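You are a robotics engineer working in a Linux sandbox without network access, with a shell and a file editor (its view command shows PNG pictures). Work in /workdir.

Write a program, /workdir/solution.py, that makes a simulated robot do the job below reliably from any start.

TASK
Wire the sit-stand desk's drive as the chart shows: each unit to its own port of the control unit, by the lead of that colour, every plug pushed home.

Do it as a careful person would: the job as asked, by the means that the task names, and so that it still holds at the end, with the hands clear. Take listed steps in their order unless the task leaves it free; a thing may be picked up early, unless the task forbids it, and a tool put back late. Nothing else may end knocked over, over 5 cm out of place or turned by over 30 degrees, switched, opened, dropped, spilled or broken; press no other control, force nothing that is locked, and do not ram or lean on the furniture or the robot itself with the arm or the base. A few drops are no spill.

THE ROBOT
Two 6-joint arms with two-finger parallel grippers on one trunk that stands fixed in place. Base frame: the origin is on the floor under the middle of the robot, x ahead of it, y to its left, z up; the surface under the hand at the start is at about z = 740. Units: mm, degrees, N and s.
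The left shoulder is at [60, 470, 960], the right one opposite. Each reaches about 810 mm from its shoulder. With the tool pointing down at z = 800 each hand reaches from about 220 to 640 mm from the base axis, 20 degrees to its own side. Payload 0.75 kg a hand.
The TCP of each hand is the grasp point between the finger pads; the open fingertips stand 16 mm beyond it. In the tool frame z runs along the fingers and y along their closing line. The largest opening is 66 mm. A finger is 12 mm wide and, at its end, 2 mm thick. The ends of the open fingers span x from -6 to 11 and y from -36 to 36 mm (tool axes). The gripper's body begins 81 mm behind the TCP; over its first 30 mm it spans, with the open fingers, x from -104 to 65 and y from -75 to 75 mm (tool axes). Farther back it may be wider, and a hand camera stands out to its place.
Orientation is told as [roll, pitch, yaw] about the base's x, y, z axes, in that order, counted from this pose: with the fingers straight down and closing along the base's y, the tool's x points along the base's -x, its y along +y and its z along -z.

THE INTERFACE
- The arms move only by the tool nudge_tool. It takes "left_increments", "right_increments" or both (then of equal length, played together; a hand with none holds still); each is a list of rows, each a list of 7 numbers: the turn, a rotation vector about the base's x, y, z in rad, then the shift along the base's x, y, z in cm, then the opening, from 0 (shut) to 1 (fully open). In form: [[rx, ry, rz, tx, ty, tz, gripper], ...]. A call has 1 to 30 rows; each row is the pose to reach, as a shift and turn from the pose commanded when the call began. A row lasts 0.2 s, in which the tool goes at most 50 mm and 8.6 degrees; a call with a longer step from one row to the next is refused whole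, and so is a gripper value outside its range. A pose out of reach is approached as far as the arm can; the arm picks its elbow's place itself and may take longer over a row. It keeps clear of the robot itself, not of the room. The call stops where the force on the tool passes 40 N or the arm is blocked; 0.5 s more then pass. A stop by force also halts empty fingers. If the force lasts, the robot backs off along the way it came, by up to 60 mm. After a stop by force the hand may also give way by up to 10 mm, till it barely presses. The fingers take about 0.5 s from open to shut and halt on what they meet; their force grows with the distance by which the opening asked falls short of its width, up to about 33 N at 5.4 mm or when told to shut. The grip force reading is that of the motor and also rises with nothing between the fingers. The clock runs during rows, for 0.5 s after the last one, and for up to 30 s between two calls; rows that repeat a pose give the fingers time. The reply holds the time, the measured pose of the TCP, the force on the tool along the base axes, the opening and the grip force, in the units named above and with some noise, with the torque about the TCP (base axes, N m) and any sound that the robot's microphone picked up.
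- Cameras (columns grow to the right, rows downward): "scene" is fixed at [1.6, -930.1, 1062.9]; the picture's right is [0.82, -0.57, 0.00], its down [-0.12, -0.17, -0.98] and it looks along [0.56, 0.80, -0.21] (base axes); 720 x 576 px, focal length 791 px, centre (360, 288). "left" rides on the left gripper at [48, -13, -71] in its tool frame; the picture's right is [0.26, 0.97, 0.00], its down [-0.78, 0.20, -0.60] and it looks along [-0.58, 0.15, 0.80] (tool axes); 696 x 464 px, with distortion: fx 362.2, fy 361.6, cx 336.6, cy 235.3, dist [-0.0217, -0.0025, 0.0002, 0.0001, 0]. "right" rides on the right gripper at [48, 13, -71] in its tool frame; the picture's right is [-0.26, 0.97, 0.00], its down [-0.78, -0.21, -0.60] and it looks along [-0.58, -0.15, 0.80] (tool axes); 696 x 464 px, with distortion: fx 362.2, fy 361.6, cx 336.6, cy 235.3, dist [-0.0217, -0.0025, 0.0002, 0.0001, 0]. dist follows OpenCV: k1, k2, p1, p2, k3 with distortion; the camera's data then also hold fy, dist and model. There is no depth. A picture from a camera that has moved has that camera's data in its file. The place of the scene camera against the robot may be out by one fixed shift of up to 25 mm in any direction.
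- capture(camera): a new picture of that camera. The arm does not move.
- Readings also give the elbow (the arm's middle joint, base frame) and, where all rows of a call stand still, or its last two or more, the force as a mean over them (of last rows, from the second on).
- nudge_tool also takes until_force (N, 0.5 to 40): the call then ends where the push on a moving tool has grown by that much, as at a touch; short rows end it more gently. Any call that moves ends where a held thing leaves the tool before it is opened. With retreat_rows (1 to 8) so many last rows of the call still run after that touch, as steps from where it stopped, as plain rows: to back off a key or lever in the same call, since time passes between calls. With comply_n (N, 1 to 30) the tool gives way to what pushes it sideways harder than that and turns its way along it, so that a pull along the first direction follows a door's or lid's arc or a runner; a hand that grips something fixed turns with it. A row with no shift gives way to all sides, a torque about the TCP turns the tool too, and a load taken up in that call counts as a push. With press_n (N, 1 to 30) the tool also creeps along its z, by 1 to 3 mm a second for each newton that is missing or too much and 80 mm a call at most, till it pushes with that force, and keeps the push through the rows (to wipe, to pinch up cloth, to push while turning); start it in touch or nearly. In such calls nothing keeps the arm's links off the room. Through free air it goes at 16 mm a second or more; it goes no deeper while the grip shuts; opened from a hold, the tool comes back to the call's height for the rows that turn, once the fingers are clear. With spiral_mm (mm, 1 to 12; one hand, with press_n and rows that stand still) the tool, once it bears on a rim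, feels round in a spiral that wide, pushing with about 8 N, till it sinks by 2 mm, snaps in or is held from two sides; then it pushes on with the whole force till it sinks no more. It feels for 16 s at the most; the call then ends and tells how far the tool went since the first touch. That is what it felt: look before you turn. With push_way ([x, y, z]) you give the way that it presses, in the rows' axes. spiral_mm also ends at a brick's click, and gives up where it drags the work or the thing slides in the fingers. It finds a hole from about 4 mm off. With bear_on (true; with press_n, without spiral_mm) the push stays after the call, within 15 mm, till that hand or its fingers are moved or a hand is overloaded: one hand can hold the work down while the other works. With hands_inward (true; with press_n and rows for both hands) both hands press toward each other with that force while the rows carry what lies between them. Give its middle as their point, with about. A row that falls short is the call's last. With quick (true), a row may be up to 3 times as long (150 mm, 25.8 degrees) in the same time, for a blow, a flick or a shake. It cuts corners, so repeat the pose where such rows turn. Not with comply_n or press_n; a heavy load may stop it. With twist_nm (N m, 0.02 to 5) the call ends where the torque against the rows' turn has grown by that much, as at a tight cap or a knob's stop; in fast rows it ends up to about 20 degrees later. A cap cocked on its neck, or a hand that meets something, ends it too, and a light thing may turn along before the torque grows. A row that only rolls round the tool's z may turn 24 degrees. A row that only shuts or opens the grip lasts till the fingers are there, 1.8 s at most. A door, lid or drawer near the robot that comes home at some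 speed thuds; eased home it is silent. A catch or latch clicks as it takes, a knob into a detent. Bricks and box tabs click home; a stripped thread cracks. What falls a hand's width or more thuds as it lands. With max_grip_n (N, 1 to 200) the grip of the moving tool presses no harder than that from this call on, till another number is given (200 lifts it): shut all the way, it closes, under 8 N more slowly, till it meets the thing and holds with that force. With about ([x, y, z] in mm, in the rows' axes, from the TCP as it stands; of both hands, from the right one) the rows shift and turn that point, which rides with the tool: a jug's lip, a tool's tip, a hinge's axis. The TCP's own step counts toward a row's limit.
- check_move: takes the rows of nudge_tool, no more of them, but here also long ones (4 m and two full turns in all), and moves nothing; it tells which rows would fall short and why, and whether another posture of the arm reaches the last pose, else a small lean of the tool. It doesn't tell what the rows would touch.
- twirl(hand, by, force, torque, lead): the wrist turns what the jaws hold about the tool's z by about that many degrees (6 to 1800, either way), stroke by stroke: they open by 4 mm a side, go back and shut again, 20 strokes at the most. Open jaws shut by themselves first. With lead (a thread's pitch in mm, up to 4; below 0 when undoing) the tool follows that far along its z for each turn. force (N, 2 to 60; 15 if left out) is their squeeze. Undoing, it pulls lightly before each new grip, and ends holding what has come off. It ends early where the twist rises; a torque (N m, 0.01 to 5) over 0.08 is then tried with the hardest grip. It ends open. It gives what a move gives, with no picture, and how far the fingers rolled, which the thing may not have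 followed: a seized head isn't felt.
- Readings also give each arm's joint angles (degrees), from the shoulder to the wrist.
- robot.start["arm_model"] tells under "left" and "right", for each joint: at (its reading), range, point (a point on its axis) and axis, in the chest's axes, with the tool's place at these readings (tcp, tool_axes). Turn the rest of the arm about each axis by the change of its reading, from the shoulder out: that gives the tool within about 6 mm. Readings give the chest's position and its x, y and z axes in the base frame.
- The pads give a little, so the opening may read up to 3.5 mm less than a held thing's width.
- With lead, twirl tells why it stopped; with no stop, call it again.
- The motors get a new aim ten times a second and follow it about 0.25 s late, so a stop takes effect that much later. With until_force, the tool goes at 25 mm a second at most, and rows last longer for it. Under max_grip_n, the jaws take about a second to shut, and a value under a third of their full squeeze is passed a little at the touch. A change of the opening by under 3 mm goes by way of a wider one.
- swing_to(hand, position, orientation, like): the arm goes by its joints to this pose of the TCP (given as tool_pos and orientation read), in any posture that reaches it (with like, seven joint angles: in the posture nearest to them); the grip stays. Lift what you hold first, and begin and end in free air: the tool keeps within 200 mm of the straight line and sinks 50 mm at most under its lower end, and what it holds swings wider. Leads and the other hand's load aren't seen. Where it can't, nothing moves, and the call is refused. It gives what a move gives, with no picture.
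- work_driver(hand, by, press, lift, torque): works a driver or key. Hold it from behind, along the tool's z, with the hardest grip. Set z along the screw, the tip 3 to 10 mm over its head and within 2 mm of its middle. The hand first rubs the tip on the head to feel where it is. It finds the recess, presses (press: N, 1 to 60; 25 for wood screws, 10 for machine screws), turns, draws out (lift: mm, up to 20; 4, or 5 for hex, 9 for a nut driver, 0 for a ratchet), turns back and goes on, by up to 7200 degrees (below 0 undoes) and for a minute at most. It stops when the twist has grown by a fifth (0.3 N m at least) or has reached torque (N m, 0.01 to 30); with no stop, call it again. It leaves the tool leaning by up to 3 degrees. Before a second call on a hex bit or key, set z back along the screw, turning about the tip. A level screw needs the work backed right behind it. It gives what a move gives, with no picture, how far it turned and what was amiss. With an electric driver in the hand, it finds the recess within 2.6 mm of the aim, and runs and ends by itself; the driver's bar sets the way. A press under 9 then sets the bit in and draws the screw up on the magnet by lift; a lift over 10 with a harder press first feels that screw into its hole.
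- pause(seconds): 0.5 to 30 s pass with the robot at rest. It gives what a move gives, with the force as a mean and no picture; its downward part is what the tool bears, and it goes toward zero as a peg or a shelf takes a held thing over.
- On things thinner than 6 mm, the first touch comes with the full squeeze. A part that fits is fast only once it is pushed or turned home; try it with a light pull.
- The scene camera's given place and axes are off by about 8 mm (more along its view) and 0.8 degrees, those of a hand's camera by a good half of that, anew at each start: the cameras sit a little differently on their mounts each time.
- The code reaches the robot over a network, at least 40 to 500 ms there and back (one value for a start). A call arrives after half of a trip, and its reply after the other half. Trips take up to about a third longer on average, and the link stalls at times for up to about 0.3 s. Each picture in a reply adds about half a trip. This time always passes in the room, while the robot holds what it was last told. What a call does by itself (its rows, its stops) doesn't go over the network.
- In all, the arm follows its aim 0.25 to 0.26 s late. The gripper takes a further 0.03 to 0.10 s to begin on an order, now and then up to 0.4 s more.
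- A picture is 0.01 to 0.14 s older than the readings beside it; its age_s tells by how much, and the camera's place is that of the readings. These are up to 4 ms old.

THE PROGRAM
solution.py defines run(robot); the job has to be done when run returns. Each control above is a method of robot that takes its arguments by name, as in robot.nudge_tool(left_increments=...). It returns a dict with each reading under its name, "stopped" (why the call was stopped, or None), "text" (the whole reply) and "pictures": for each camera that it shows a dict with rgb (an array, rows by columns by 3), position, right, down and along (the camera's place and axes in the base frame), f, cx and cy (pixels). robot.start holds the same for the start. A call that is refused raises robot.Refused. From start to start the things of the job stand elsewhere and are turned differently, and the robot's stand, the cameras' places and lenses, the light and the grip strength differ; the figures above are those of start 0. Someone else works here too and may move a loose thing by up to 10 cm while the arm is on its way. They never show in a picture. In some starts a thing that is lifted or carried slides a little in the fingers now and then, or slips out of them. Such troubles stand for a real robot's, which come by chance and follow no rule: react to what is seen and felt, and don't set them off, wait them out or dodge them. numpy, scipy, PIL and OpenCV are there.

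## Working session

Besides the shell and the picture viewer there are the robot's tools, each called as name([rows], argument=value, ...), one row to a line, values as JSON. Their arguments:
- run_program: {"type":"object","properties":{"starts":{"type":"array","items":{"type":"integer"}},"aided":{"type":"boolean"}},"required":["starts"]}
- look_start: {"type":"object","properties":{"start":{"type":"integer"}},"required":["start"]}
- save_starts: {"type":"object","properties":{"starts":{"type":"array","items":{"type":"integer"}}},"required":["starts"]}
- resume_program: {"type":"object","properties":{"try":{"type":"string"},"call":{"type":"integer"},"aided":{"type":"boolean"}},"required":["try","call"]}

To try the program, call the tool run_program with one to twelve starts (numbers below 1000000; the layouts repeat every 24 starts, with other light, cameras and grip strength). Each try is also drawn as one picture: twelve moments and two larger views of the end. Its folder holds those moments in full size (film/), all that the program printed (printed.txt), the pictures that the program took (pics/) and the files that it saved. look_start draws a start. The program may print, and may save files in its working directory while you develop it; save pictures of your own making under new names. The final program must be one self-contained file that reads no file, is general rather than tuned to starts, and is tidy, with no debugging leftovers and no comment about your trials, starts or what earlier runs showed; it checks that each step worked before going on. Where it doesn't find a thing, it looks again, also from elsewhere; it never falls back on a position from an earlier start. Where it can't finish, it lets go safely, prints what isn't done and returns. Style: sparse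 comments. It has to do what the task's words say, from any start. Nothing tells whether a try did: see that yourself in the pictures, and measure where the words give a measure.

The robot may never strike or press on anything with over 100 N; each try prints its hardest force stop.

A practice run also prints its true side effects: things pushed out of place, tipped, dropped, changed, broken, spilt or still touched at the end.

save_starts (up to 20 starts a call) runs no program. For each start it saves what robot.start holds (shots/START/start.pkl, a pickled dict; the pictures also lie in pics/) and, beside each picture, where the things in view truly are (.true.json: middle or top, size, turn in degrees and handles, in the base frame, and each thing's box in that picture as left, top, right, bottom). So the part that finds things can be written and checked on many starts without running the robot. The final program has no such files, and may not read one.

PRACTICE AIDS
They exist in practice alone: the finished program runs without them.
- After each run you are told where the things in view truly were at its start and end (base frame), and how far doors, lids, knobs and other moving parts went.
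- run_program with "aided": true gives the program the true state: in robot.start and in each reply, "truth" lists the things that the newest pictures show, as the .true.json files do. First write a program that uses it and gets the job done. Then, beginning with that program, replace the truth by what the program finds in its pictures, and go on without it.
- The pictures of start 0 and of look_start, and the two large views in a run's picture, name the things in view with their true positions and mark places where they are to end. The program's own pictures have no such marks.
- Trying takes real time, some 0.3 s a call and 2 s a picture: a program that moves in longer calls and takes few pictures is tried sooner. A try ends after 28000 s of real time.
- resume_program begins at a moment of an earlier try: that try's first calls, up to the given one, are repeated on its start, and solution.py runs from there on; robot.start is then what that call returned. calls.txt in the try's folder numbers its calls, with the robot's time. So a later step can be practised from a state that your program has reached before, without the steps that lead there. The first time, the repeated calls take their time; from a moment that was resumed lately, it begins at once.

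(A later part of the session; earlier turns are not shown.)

View /tmp/m0.png

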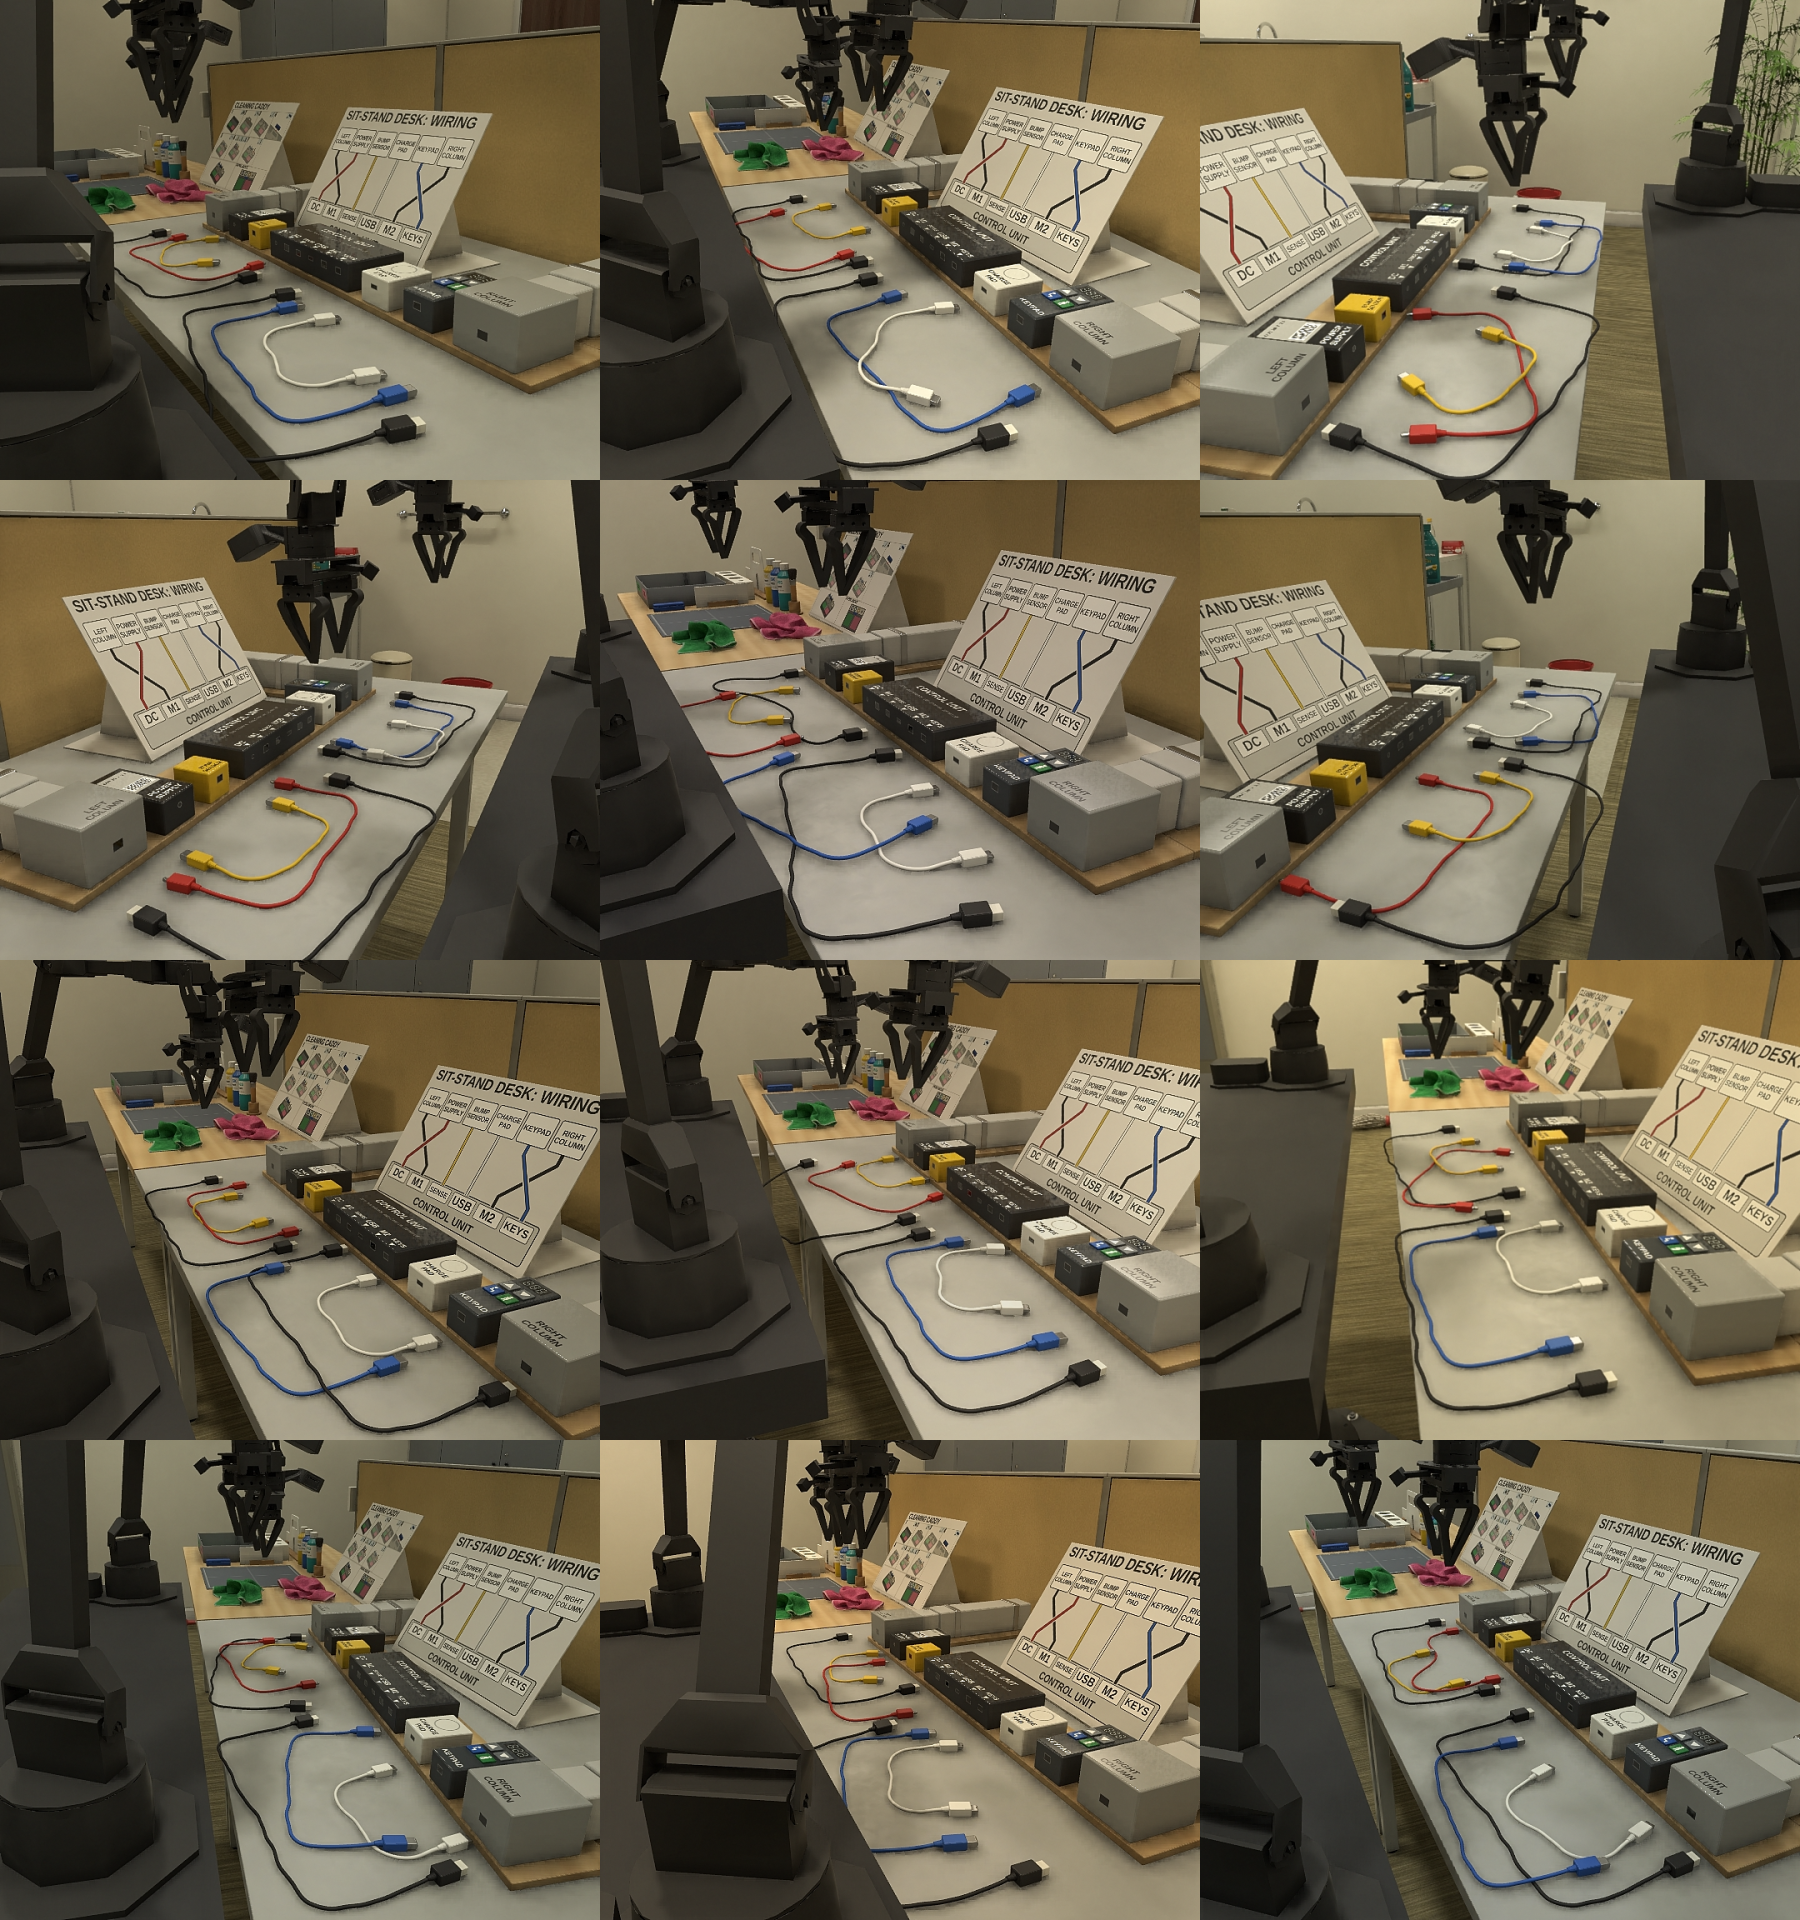

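```bash
cd /workdir; cat > solution.py <<'EOF'
import numpy as np, pickle, time
from scipy.spatial.transform import Rotation as Rot
R0=np.diag([-1.,1,-1])
def rot(rpy): return Rot.from_euler('xyz',rpy,degrees=True).as_matrix()@R0
class Arm:
    def __init__(s,robot,side):
        s.r=robot; s.side=side; st=robot.start
        s.p=np.array(st[side+'_tool_pos'],float); s.R=rot(st[side+'_orientation']); s.g=1.0
    def go(s,p,R,g=None,hold=2,**kw):
        if g is None: g=s.g
        d=np.array(p)-s.p; rv=Rot.from_matrix(R@s.R.T).as_rotvec()
        n=int(max(1,np.ceil(np.linalg.norm(d)/35),np.ceil(np.degrees(np.linalg.norm(rv))/7)))
        rows=[[*(rv*min(1,(i+1)/n)),*(d/10*min(1,(i+1)/n)),g] for i in range(n+hold)]
        t=time.time()
        r=s.r.nudge_tool(**{s.side+'_increments':[[float(x) for x in q] for q in rows]},**kw)
        s.p=np.array(p,float); s.R=R; s.g=g
        print(s.side,'go',np.round(p,1),'->',r[s.side+'_tool_pos'],r[s.side+'_orientation'],r[s.side+'_contact_force'],r['stopped'],r['clock'],list(r['pictures']),round(time.time()-t,1))
        return r
def run(robot):
    L=Arm(robot,'left'); Rr=Arm(robot,'right')
    print([a for a in dir(robot) if not a.startswith('_')])
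    r=Rr.go([380,-400,1000],rot([0,0,0])); print(r['text'])
    for y in [300,200,100,0,-100]:
        r=L.go([480,y,860],rot([0,-20,0]),1.0)
        r=robot.capture(camera='left')
    print(r['text'])
    L.go([480,0,860],rot([0,-20,0]),0.26,hold=4); robot.capture(camera='left');robot.capture(camera='scene')
    L.go([380,350,950],rot([0,0,0]),1.0)
    for y in [-500,-400,-300,-200,-100]:
        r=Rr.go([480,y,860],rot([0,-20,0]),1.0)
        r=robot.capture(camera='right')
    Rr.go([480,-100,860],rot([0,-20,0]),0.0,hold=4); robot.capture(camera='right');robot.capture(camera='scene')
EOF
```

```text
(no output)
```

run_program(starts=[0])

```text
start 0: the program ran to its end; ended at 34 s after 28 calls; force stops 0; side effects: none; picture: runs/003_start0/film.png
truly, at the start (base frame, mm): motor lead middle [350.0, 120.0, 743.0]; motor lead plug middle [467.0, 323.0, 748.0], turned -86.0 degrees; motor lead plug middle [487.0, -67.0, 748.0], turned -84.0 degrees; red lead middle [305.0, 84.0, 745.0]; red lead plug middle [407.0, 226.0, 747.0], turned -88.0 degrees; red lead plug middle [400.0, -41.0, 747.0], turned -80.0 degrees; yellow lead middle [404.0, 32.0, 743.0]; yellow lead plug middle [428.0, 140.0, 746.0], turned -62.0 degrees; yellow lead plug middle [507.0, -10.0, 746.0], turned -62.0 degrees; motor lead middle [455.0, -345.0, 742.0]; motor lead plug middle [500.0, -551.0, 748.0], turned -89.0 degrees; motor lead plug middle [497.0, -161.0, 748.0], turned -90.0 degrees; blue lead middle [306.0, -327.0, 743.0]; blue lead plug middle [435.0, -442.0, 746.0], turned -78.0 degrees; blue lead plug middle [376.0, -169.0, 746.0], turned -78.0 degrees; white lead middle [368.0, -418.0, 744.0]
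truly, at the end (base frame, mm): motor lead middle [350.0, 120.0, 743.0]; motor lead plug middle [467.0, 323.0, 748.0], turned -86.0 degrees; motor lead plug middle [487.0, -67.0, 748.0], turned -84.0 degrees; red lead middle [305.0, 84.0, 745.0]; red lead plug middle [407.0, 226.0, 747.0], turned -88.0 degrees; red lead plug middle [400.0, -41.0, 747.0], turned -80.0 degrees; yellow lead middle [404.0, 32.0, 743.0]; yellow lead plug middle [428.0, 140.0, 746.0], turned -62.0 degrees; yellow lead plug middle [507.0, -10.0, 746.0], turned -62.0 degrees; motor lead middle [455.0, -345.0, 742.0]; motor lead plug middle [500.0, -551.0, 748.0], turned -89.0 degrees; motor lead plug middle [497.0, -161.0, 748.0], turned -90.0 degrees; blue lead middle [306.0, -327.0, 743.0]; blue lead plug middle [435.0, -442.0, 746.0], turned -78.0 degrees; blue lead plug middle [376.0, -169.0, 746.0], turned -78.0 degrees; white lead middle [368.0, -418.0, 744.0]
['Refused', 'start']
right go [ 380 -400 1000] -> [379.2, -401.2, 999.9] [0.0, 0.3, -0.2] [10.7, 1.6, 2.3] None 2.1 [] 2.2
clock: 2.1
left_tool_pos: [349.1, 46.0, 976.6]
left_orientation: [0.8, 0.5, -0.3]
left_contact_force: [3.3, -5.7, 2.3]
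left_mean force: [4.06, -5.92, 1.59]
left_ft_torque: [0.01, 0.08, 0.01]
left_finger_gap: 65.8
left_grip_force: 0.1
left_joint angles: [55.7, 33.8, 0.0, 56.1, 0.0, 91.0, 55.4]
left_elbow: [183.1, 291.1, 1175.4]
right_tool_pos: [379.2, -401.2, 999.9]
right_orientation: [0.0, 0.3, -0.2]
right_contact_force: [10.7, 1.6, 2.3]
right_mean force: [10.33, 2.48, 2.1]
right_ft_torque: [-0.24, 0.25, 0.02]
right_finger_gap: 66.1
right_grip_force: 0.1
right_joint angles: [12.1, -4.7, 0.0, 107.1, 0.1, 78.0, 12.2]
right_elbow: [95.4, -464.4, 1263.1]
right joints allow a turn about the tool's z of: [160.0, -180.0]
chest position: [0.0, 0.2, 960.2]
chest axes: [[1.0, 0.0, 0.0], [0.0, 1.0, 0.0], [0.0, 0.0, 1.0]]
left go [480 300 860] -> [477.9, 301.1, 862.1] [-0.6, -19.6, -0.1] [6.3, -3.3, 1.8] None 5.0 [] 3.3
left go [480 200 860] -> [475.1, 201.3, 862.1] [-0.4, -19.8, -0.4] [-9.7, 7.3, 1.1] None 7.2 [] 1.9
left go [480 100 860] -> [476.2, 102.4, 860.4] [-0.2, -19.7, -0.6] [-11.2, 10.6, 1.0] None 9.3 [] 1.8
left go [480   0 860] -> [477.3, 0.9, 858.9] [0.1, -20.0, -0.6] [-15.0, 20.9, -0.6] None 11.5 [] 1.6
left go [ 480 -100  860] -> [475.3, -18.1, 858.2] [0.1, -19.9, -0.5] [-7.4, 10.9, 0.6] None 13.0 [] 1.2
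taken
left go [480   0 860] -> [475.3, 81.6, 847.3] [0.8, -18.7, -0.4] [14.1, -15.5, -4.2] None 15.7 [] 2.0
left go [380 350 950] -> [380.3, 427.3, 952.1] [-1.0, 0.4, -0.5] [10.9, -1.6, -1.7] None 19.9 [] 3.1
right go [ 480 -500  860] -> [478.8, -501.6, 865.5] [0.8, -20.1, 0.0] [0.2, -0.6, 4.4] None 22.2 [] 2.1
right go [ 480 -400  860] -> [475.4, -404.0, 862.5] [0.6, -19.8, -0.3] [-6.7, -1.7, 1.2] None 24.3 [] 1.6
right go [ 480 -300  860] -> [475.5, -301.9, 861.4] [0.4, -20.0, -0.1] [-8.6, -4.8, 0.1] None 26.5 [] 1.6
right go [ 480 -200  860] -> [476.4, -200.9, 858.6] [0.2, -20.0, 0.0] [-9.1, -6.8, 1.1] None 28.6 [] 1.6
right go [ 480 -100  860] -> [475.1, -101.5, 858.8] [-0.1, -20.0, 0.2] [-9.5, -10.3, 0.0] None 30.7 [] 1.7
right go [ 480 -100  860] -> [475.9, -101.2, 858.4] [-0.3, -20.1, 0.3] [-5.2, -6.0, 1.9] None 33.3 [] 1.9
```

```bash
cd /workdir; ls runs/003_start0 runs/003_start0/pics; cat runs/003_start0/calls.txt | cut -c1-200 | head; python3 -c "
import cv2,glob
import numpy as np
f=sorted(glob.glob('runs/003_start0/pics/*left.png'))[-6:]
print(f)
ims=[cv2.imread(x) for x in f]
cv2.imwrite('/tmp/m0.png',np.vstack([np.hstack(ims[2*k:2*k+2]) for k in range(3)]))
f=sorted(glob.glob('runs/003_start0/pics/*right.png'))[-6:]
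ims=[cv2.imread(x) for x in f]
cv2.imwrite('/tmp/m1.png',np.vstack([np.hstack(ims[2*k:2*k+2]) for k in range(3)]))
"
```

```text
runs/003_start0:
calls.txt
film
film.png
pics
printed.txt
solution.py

runs/003_start0/pics:
000_left.json
000_left.png
000_right.json
000_right.png
000_scene.json
000_scene.png
004_left.json
004_left.png
006_left.json
006_left.png
008_left.json
008_left.png
011_left.json
011_left.png
013_left.json
013_left.png
015_left.json
015_left.png
016_scene.json
016_scene.png
020_right.json
020_right.png
022_right.json
022_right.png
024_right.json
024_right.png
027_right.json
027_right.png
029_right.json
029_right.png
031_right.json
031_right.png
032_scene.json
032_scene.png
1 2.1 s nudge_tool
2 5.0 s nudge_tool
3 5.3 s capture
4 7.2 s nudge_tool
5 7.4 s capture
6 9.3 s nudge_tool
7 9.6 s capture
8 11.5 s nudge_tool
9 11.7 s capture
10 13.0 s nudge_tool
['runs/003_start0/pics/004_left.png', 'runs/003_start0/pics/006_left.png', 'runs/003_start0/pics/008_left.png', 'runs/003_start0/pics/011_left.png', 'runs/003_start0/pics/013_left.png', 'runs/003_start0/pics/015_left.png']
```

View /tmp/m0.png

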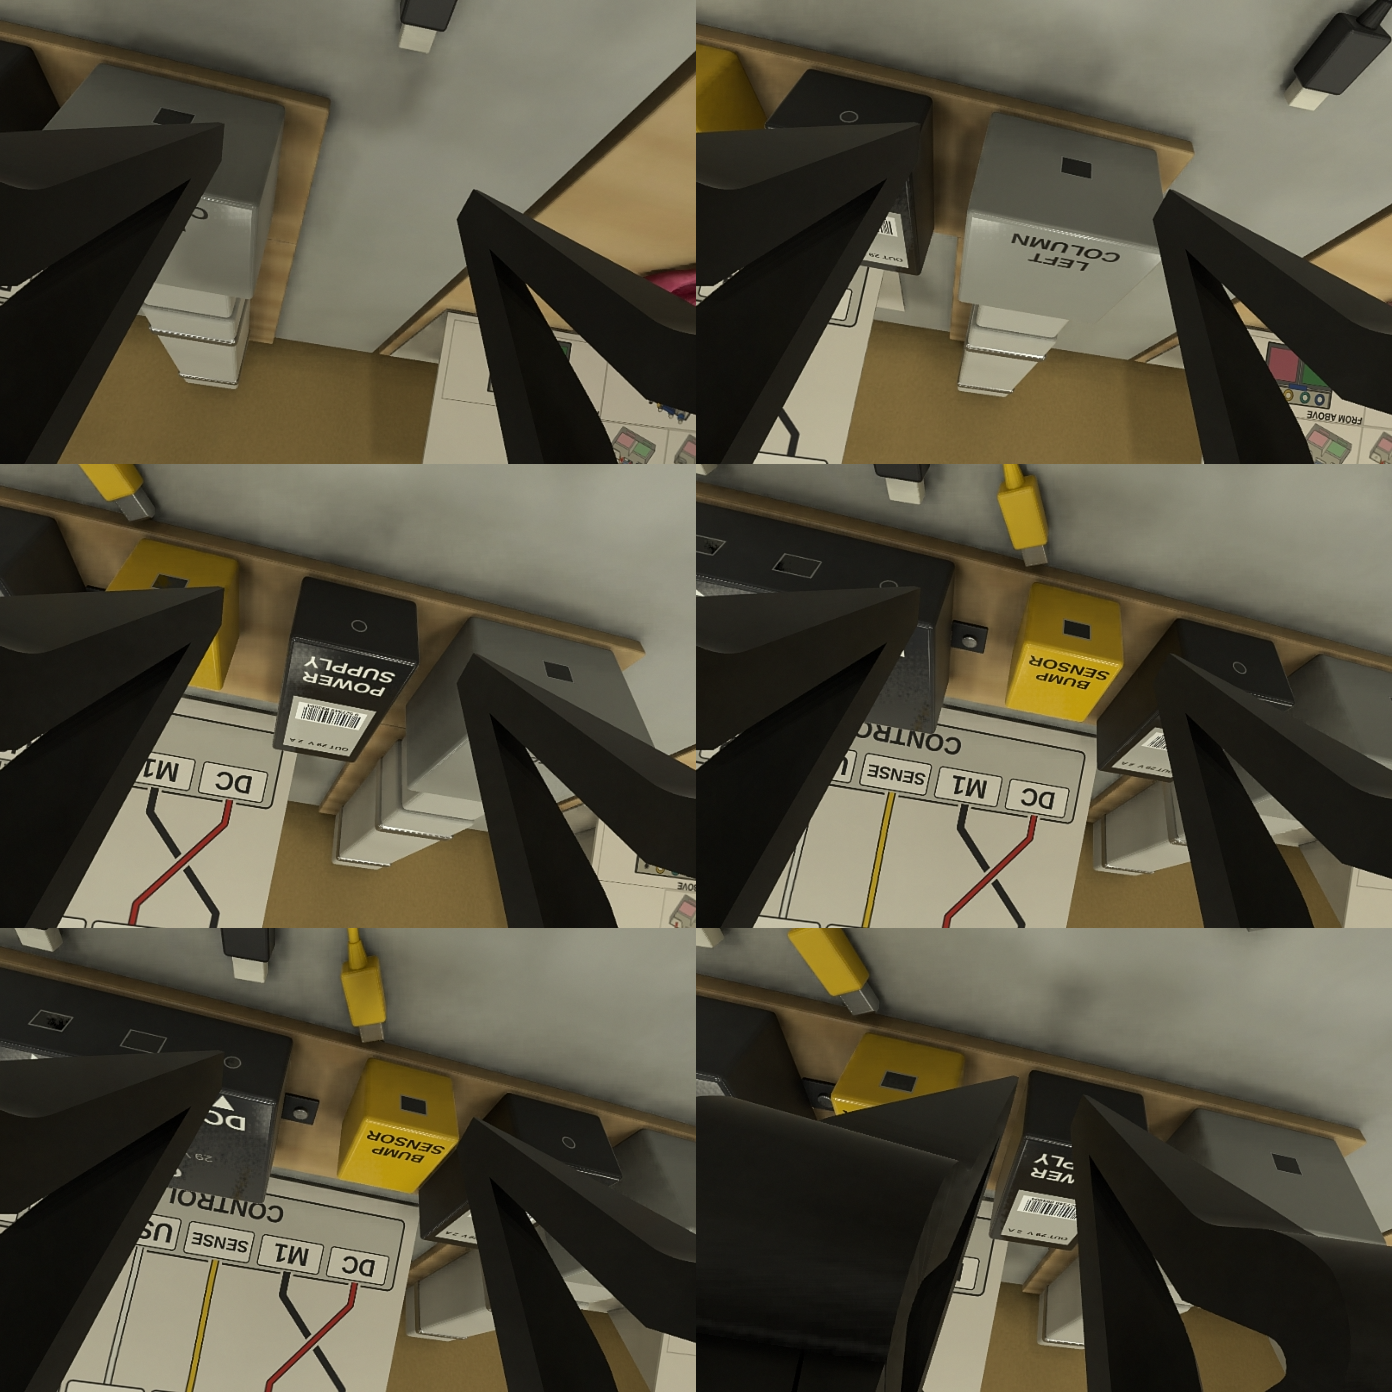

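View /tmp/m1.png

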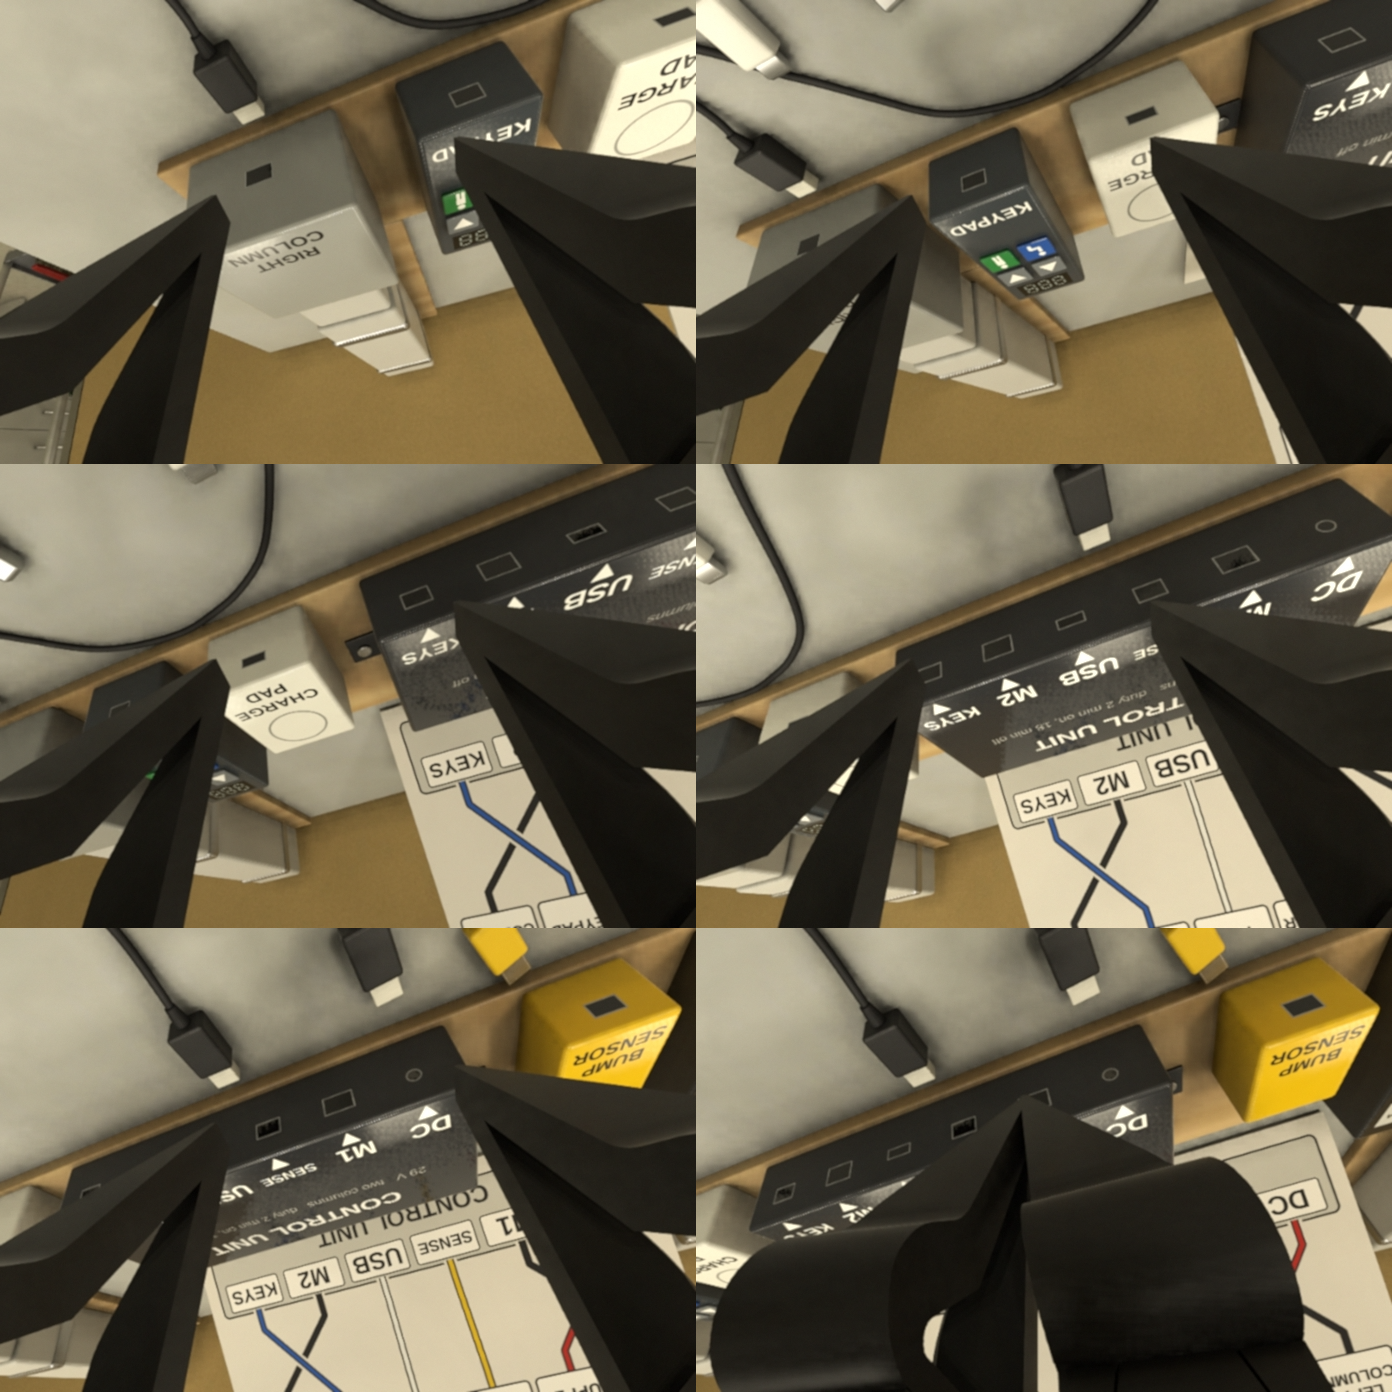

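```bash
cd /workdir; mkdir -p dev; cat > dev/base0.py <<'EOF'
import numpy as np, pickle, time
from scipy.spatial.transform import Rotation as Rot
R0=np.diag([-1.,1,-1])
def rot(rpy): return Rot.from_euler('xyz',rpy,degrees=True).as_matrix()@R0
LOG=[]
class Arm:
    def __init__(s,robot,side):
        s.r=robot; s.side=side; st=robot.start
        s.p=np.array(st[side+'_tool_pos'],float); s.R=rot(st[side+'_orientation']); s.g=1.0
    def go(s,p,R=None,g=None,hold=2,step=35,**kw):
        if g is None: g=s.g
        if R is None: R=s.R
        d=np.array(p)-s.p; rv=Rot.from_matrix(R@s.R.T).as_rotvec()
        n=int(max(1,np.ceil(np.linalg.norm(d)/step),np.ceil(np.degrees(np.linalg.norm(rv))/7)))
        rows=[[*(rv*min(1,(i+1)/n)),*(d/10*min(1,(i+1)/n)),g] for i in range(n+hold)]
        t=time.time()
        r=s.r.nudge_tool(**{s.side+'_increments':[[float(x) for x in q] for q in rows]},**kw)
        s.p=np.array(p,float); s.R=R; s.g=g; s.last=r
        print(s.side,'go',np.round(p,1),'->',r[s.side+'_tool_pos'],r[s.side+'_orientation'],r[s.side+'_contact_force'],r[s.side+'_finger_gap'],r['stopped'],r['clock'])
        return r
    def snap(s,cam=None):
        r=s.r.capture(camera=cam or s.side)
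        LOG.append((cam or s.side,{k:v for k,v in s.last.items() if k!='pictures'},r)); return r
def dump(): pickle.dump(LOG,open('log.pkl','wb'))
EOF
cat dev/base0.py > solution.py; cat >> solution.py <<'EOF'
def run(robot):
    L=Arm(robot,'left'); Rr=Arm(robot,'right')
    r=Rr.go([380,-450,1000],rot([0,0,0]))
    for y in [290,230,170,110,50,-10]:
        L.go([450,y,800],rot([0,-30,0])); r=L.snap()
    print({k:v for k,v in r.items() if k!='pictures'})
    for y in [0,100,200,300]:
        L.go([440,y,920],rot([0,0,0])); L.snap()
    L.go([407,226,860],rot([0,0,2])); L.snap()
    L.go([407,226,800],g=0.6); L.snap()
    L.go([407,226,775]); L.snap()
    L.go([407,226,760]); L.snap()
    r=L.go([407,226,760],g=0,hold=4); L.snap(); print(r['text'])
    L.go([407,226,790]); L.snap();L.snap('scene')
    L.go([480,150,790]); L.snap()
    L.go([407,226,790]); L.go([407,226,762]); L.go([407,226,762],g=0.6)
    L.go([380,350,950],rot([0,0,0]),1.0)
    for y in [-520,-450,-380,-310,-240,-170,-100,-30]:
        Rr.go([450,y,800],rot([0,-30,0])); Rr.snap()
    for y in [-50,-150,-250,-350,-450,-550]:
        Rr.go([440,y,920],rot([0,0,0])); Rr.snap()
    dump()
EOF
```

```text
(no output)
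```

run_program(starts=[0], aided=true)

```text
start 0: the program ran to its end; ended at 76 s after 68 calls; force stops 1, the hardest at 46 N; side effects: none; picture: runs/004_start0/film.png
truly, at the start (base frame, mm): motor lead middle [350.0, 120.0, 743.0]; motor lead plug middle [467.0, 323.0, 748.0], turned -86.0 degrees; motor lead plug middle [487.0, -67.0, 748.0], turned -84.0 degrees; red lead middle [305.0, 84.0, 745.0]; red lead plug middle [407.0, 226.0, 747.0], turned -88.0 degrees; red lead plug middle [400.0, -41.0, 747.0], turned -80.0 degrees; yellow lead middle [404.0, 32.0, 743.0]; yellow lead plug middle [428.0, 140.0, 746.0], turned -62.0 degrees; yellow lead plug middle [507.0, -10.0, 746.0], turned -62.0 degrees; motor lead middle [455.0, -345.0, 742.0]; motor lead plug middle [500.0, -551.0, 748.0], turned -89.0 degrees; motor lead plug middle [497.0, -161.0, 748.0], turned -90.0 degrees; blue lead middle [306.0, -327.0, 743.0]; blue lead plug middle [435.0, -442.0, 746.0], turned -78.0 degrees; blue lead plug middle [376.0, -169.0, 746.0], turned -78.0 degrees; white lead middle [368.0, -418.0, 744.0]
truly, at the end (base frame, mm): motor lead middle [350.0, 120.0, 743.0]; motor lead plug middle [467.0, 323.0, 748.0], turned -86.0 degrees; motor lead plug middle [487.0, -67.0, 748.0], turned -84.0 degrees; red lead middle [304.0, 81.0, 745.0]; red lead plug middle [407.0, 222.0, 747.0], turned -89.0 degrees; red lead plug middle [400.0, -42.0, 747.0], turned -77.0 degrees; yellow lead middle [404.0, 32.0, 743.0]; yellow lead plug middle [428.0, 140.0, 746.0], turned -62.0 degrees; yellow lead plug middle [507.0, -10.0, 746.0], turned -62.0 degrees; motor lead middle [455.0, -345.0, 742.0]; motor lead plug middle [500.0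, -551.0, 748.0], turned -89.0 degrees; motor lead plug middle [497.0, -161.0, 748.0], turned -90.0 degrees; blue lead middle [306.0, -327.0, 743.0]; blue lead plug middle [435.0, -442.0, 746.0], turned -78.0 degrees; blue lead plug middle [376.0, -169.0, 746.0], turned -78.0 degrees; white lead middle [368.0, -418.0, 744.0]
4, 0.4, 0.0]
right_contact_force: [-2.6, 0.4, -1.6]
right_mean force: [-1.91, 0.04, -1.43]
right_ft_torque: [-0.04, -0.29, 0.03]
right_finger_gap: 66.1
right_grip_force: 0.1
right_joint angles: [3.0, -6.2, 0.0, 108.6, 0.4, 78.0, 2.9]
right_elbow: [86.8, -468.4, 1265.7]
left joints allow a turn about the tool's z of: [220.0, -130.0]
chest position: [0.0, 0.2, 960.2]
chest axes: [[1.0, 0.0, 0.0], [0.0, 1.0, 0.0], [0.0, 0.0, 1.0]]
stops so far: 1, the hardest at 46 N
left go [407 226 790] -> [406.1, 227.9, 777.5] [0.0, -6.4, 1.8] [1.3, -0.7, -8.4] 15.7 None 35.5
left go [480 150 790] -> [483.7, 151.2, 787.0] [-0.7, -7.3, 2.0] [-11.4, 9.1, 2.7] 15.7 None 38.3
left go [407 226 790] -> [406.9, 224.7, 781.6] [-0.3, -6.5, 1.9] [10.2, -7.9, -6.6] 15.7 None 40.6
left go [407 226 762] -> [409.9, 222.3, 763.3] [-1.2, -7.6, 1.9] [-0.8, 0.1, 3.4] 15.7 None 42.0
left go [407 226 762] -> [409.8, 222.3, 763.2] [-1.2, -7.6, 1.9] [-0.5, 0.4, -0.2] 39.9 None 44.0
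left go [380 350 950] -> [382.1, 346.9, 942.0] [-0.6, -6.2, -0.2] [1.3, -0.7, -7.3] 65.9 None 46.5
right go [ 450 -520  800] -> [447.8, -519.9, 804.9] [0.8, -30.2, 0.2] [0.4, 0.4, 2.3] 66.1 None 49.5
right go [ 450 -450  800] -> [444.6, -453.4, 798.4] [0.9, -29.7, -0.3] [7.2, -0.6, -4.5] 66.1 None 51.8
right go [ 450 -380  800] -> [443.2, -384.7, 801.2] [0.5, -29.7, -0.1] [-7.2, -4.1, 2.9] 66.1 None 53.7
right go [ 450 -310  800] -> [444.7, -315.6, 801.2] [0.3, -29.8, 0.1] [-6.7, -4.7, 3.5] 66.1 None 55.6
right go [ 450 -240  800] -> [446.0, -245.4, 801.4] [0.1, -29.8, 0.2] [-6.8, -5.9, 2.6] 66.1 None 57.6
right go [ 450 -170  800] -> [445.5, -173.3, 798.5] [0.0, -29.8, 0.3] [-6.6, -7.1, 2.3] 66.1 None 59.5
right go [ 450 -100  800] -> [445.3, -104.5, 799.1] [-0.2, -29.8, 0.4] [-7.9, -9.6, 2.9] 66.1 None 61.5
right go [450 -30 800] -> [446.8, -34.8, 796.3] [-0.4, -29.8, 0.5] [-8.6, -12.8, 3.3] 66.1 None 63.4
right go [440 -50 920] -> [439.3, -50.8, 904.7] [-1.9, -4.5, 0.2] [-13.1, -16.2, -2.8] 66.1 None 65.6
right go [ 440 -150  920] -> [440.0, -151.0, 895.8] [-2.6, -3.6, -0.2] [13.7, 12.1, -1.8] 66.1 None 67.8
right go [ 440 -250  920] -> [438.7, -251.2, 900.0] [-2.4, -3.9, 0.1] [11.5, 7.5, -1.5] 66.1 None 69.9
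right go [ 440 -350  920] -> [438.8, -350.7, 903.4] [-2.7, -4.4, 0.1] [7.6, 2.0, -2.9] 66.1 None 72.0
right go [ 440 -450  920] -> [438.5, -440.1, 903.7] [-3.5, -4.1, -0.2] [11.8, 1.8, -1.8] 66.1 None 73.8
right go [ 440 -550  920] -> [439.7, -470.8, 903.1] [-3.6, -4.3, -0.4] [11.3, 0.6, -1.5] 66.1 None 75.3
```

```bash
cd /workdir; cut -c1-260 runs/004_start0/printed.txt | grep -v "^right_\|^chest"; ls runs/004_start0 runs/004_start0/film; cat > dev/mont.py <<'EOF'
import cv2,sys,numpy as np
def mont(ims,cols=2,out='/tmp/m0.png',scale=1,labels=None):
    ims=[cv2.imread(x) if isinstance(x,str) else x for x in ims]
    if scale!=1: ims=[cv2.resize(i,None,fx=scale,fy=scale,interpolation=cv2.INTER_AREA if scale<1 else cv2.INTER_CUBIC) for i in ims]
    h=max(i.shape[0] for i in ims); w=max(i.shape[1] for i in ims)
    rows=(len(ims)+cols-1)//cols
    M=np.zeros((rows*h,cols*w,3),np.uint8)
    for k,i in enumerate(ims):
        M[k//cols*h:k//cols*h+i.shape[0],k%cols*w:k%cols*w+i.shape[1]]=i
        if labels: cv2.putText(M,str(labels[k]),(k%cols*w+4,k//cols*h+16),0,0.5,(0,255,0),1)
    cv2.imwrite(out,M)
if __name__=='__main__':
    import os
    mont(sys.argv[3:],int(sys.argv[1]),scale=float(sys.argv[2]),labels=[os.path.basename(x) for x in sys.argv[3:]])
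EOF
python3 dev/mont.py 3 0.8 $(ls runs/004_start0/pics/*left.png | tail -n 17)
```

```text
right go [ 380 -450 1000] -> [379.2, -451.8, 1000.1] [0.2, 0.6, 0.1] [10.8, -0.2, 2.3] 66.1 None 2.3
left go [450 290 800] -> [450.0, 289.8, 808.8] [-1.0, -30.5, -0.2] [0.6, -1.8, 5.6] 65.8 None 5.4
left go [450 230 800] -> [445.6, 232.1, 803.9] [-0.6, -30.0, -0.6] [-7.4, 6.1, 3.5] 65.8 None 7.4
left go [450 170 800] -> [446.1, 173.9, 804.8] [-0.6, -30.0, -0.4] [-7.0, 8.6, 3.3] 65.8 None 9.3
left go [450 110 800] -> [446.7, 112.3, 802.4] [-0.4, -30.0, -0.5] [-7.1, 9.8, 2.9] 65.8 None 11.3
left go [450  50 800] -> [446.3, 54.0, 801.2] [-0.4, -30.1, -0.5] [-7.5, 12.3, 2.0] 65.8 None 13.2
left go [450 -10 800] -> [446.2, -5.6, 801.8] [-0.2, -30.1, -0.7] [-9.6, 17.1, 3.5] 65.8 None 15.2
{'stopped': None, 'text': 'taken', 'taken': '', 'truth': [{'name': 'motor lead', 'centre': [350.0, 120.0, 743.0], 'corners': [[322.0, 302.0, 742.0], [341.0, -66.0, 742.0], [464.0, -69.0, 748.0], [444.0, 322.0, 748.0]], 'top_z': 748.0}, {'name': 'motor lead plu
left go [440   0 920] -> [441.5, -0.7, 893.8] [0.0, -7.0, -0.3] [-5.2, 7.4, 1.9] 65.8 None 17.4
left go [440 100 920] -> [441.6, 99.1, 883.1] [0.6, -6.0, -0.1] [14.7, -15.1, -1.8] 65.8 None 19.7
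left go [440 200 920] -> [440.8, 197.4, 889.3] [0.2, -6.0, -0.1] [12.7, -10.2, -2.0] 65.8 None 21.8
left go [440 300 920] -> [440.4, 298.3, 892.3] [-0.3, -6.0, -0.1] [12.5, -5.5, -3.1] 65.8 None 24.0
left go [407 226 860] -> [409.3, 225.0, 840.3] [-0.8, -7.0, 1.8] [1.0, -0.2, 5.0] 65.8 None 26.1
left go [407 226 800] -> [408.9, 225.3, 782.1] [-0.8, -7.0, 1.8] [1.1, -1.6, 4.5] 39.8 None 28.0
left go [407 226 775] -> [408.4, 225.5, 756.8] [-0.7, -6.9, 2.0] [-1.6, 1.6, 7.3] 39.7 None 29.8
left go [407 226 760] -> [408.8, 226.3, 756.9] [-0.5, -6.9, 1.3] [-1.2, 1.2, 3.4] 41.5 stopped in row 3 (left hand): the force on the tool passed its limit at 46 N (the readings are from after the stop); the commanded pose is now the measured one 31.4
left go [407 226 760] -> [409.7, 225.0, 757.1] [-0.8, -7.3, 1.9] [-0.1, 0.2, 1.6] 15.7 None 33.8
clock: 33.8
left_tool_pos: [409.7, 225.0, 757.1]
left_orientation: [-0.8, -7.3, 1.9]
left_contact_force: [-0.1, 0.2, 1.6]
left_mean force: [-0.62, 0.64, 1.44]
left_ft_torque: [-0.04, 0.0, 0.0]
left_finger_gap: 15.7
left_grip_force: 33.2
left_joint angles: [36.8, 32.1, 0.0, 107.3, -6.8, 34.7, 44.1]
left_elbow: [229.2, 345.6, 1183.3]
left joints allow a turn about the tool's z of: [220.0, -130.0]
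stops so far: 1, the hardest at 46 N
left go [407 226 790] -> [406.1, 227.9, 777.5] [0.0, -6.4, 1.8] [1.3, -0.7, -8.4] 15.7 None 35.5
left go [480 150 790] -> [483.7, 151.2, 787.0] [-0.7, -7.3, 2.0] [-11.4, 9.1, 2.7] 15.7 None 38.3
left go [407 226 790] -> [406.9, 224.7, 781.6] [-0.3, -6.5, 1.9] [10.2, -7.9, -6.6] 15.7 None 40.6
left go [407 226 762] -> [409.9, 222.3, 763.3] [-1.2, -7.6, 1.9] [-0.8, 0.1, 3.4] 15.7 None 42.0
left go [407 226 762] -> [409.8, 222.3, 763.2] [-1.2, -7.6, 1.9] [-0.5, 0.4, -0.2] 39.9 None 44.0
left go [380 350 950] -> [382.1, 346.9, 942.0] [-0.6, -6.2, -0.2] [1.3, -0.7, -7.3] 65.9 None 46.5
right go [ 450 -520  800] -> [447.8, -519.9, 804.9] [0.8, -30.2, 0.2] [0.4, 0.4, 2.3] 66.1 None 49.5
right go [ 450 -450  800] -> [444.6, -453.4, 798.4] [0.9, -29.7, -0.3] [7.2, -0.6, -4.5] 66.1 None 51.8
right go [ 450 -380  800] -> [443.2, -384.7, 801.2] [0.5, -29.7, -0.1] [-7.2, -4.1, 2.9] 66.1 None 53.7
right go [ 450 -310  800] -> [444.7, -315.6, 801.2] [0.3, -29.8, 0.1] [-6.7, -4.7, 3.5] 66.1 None 55.6
right go [ 450 -240  800] -> [446.0, -245.4, 801.4] [0.1, -29.8, 0.2] [-6.8, -5.9, 2.6] 66.1 None 57.6
right go [ 450 -170  800] -> [445.5, -173.3, 798.5] [0.0, -29.8, 0.3] [-6.6, -7.1, 2.3] 66.1 None 59.5
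right go [ 450 -100  800] -> [445.3, -104.5, 799.1] [-0.2, -29.8, 0.4] [-7.9, -9.6, 2.9] 66.1 None 61.5
right go [450 -30 800] -> [446.8, -34.8, 796.3] [-0.4, -29.8, 0.5] [-8.6, -12.8, 3.3] 66.1 None 63.4
right go [440 -50 920] -> [439.3, -50.8, 904.7] [-1.9, -4.5, 0.2] [-13.1, -16.2, -2.8] 66.1 None 65.6
right go [ 440 -150  920] -> [440.0, -151.0, 895.8] [-2.6, -3.6, -0.2] [13.7, 12.1, -1.8] 66.1 None 67.8
right go [ 440 -250  920] -> [438.7, -251.2, 900.0] [-2.4, -3.9, 0.1] [11.5, 7.5, -1.5] 66.1 None 69.9
right go [ 440 -350  920] -> [438.8, -350.7, 903.4] [-2.7, -4.4, 0.1] [7.6, 2.0, -2.9] 66.1 None 72.0
right go [ 440 -450  920] -> [438.5, -440.1, 903.7] [-3.5, -4.1, -0.2] [11.8, 1.8, -1.8] 66.1 None 73.8
right go [ 440 -550  920] -> [439.7, -470.8, 903.1] [-3.6, -4.3, -0.4] [11.3, 0.6, -1.5] 66.1 None 75.3
runs/004_start0:
calls.txt
film
film.png
log.pkl
pics
printed.txt
solution.py

runs/004_start0/film:
00_0s.png
01_6s.png
02_17s.png
03_24s.png
04_30s.png
05_36s.png
06_42s.png
07_50s.png
08_56s.png
09_62s.png
10_74s.png
11_76s.png
```

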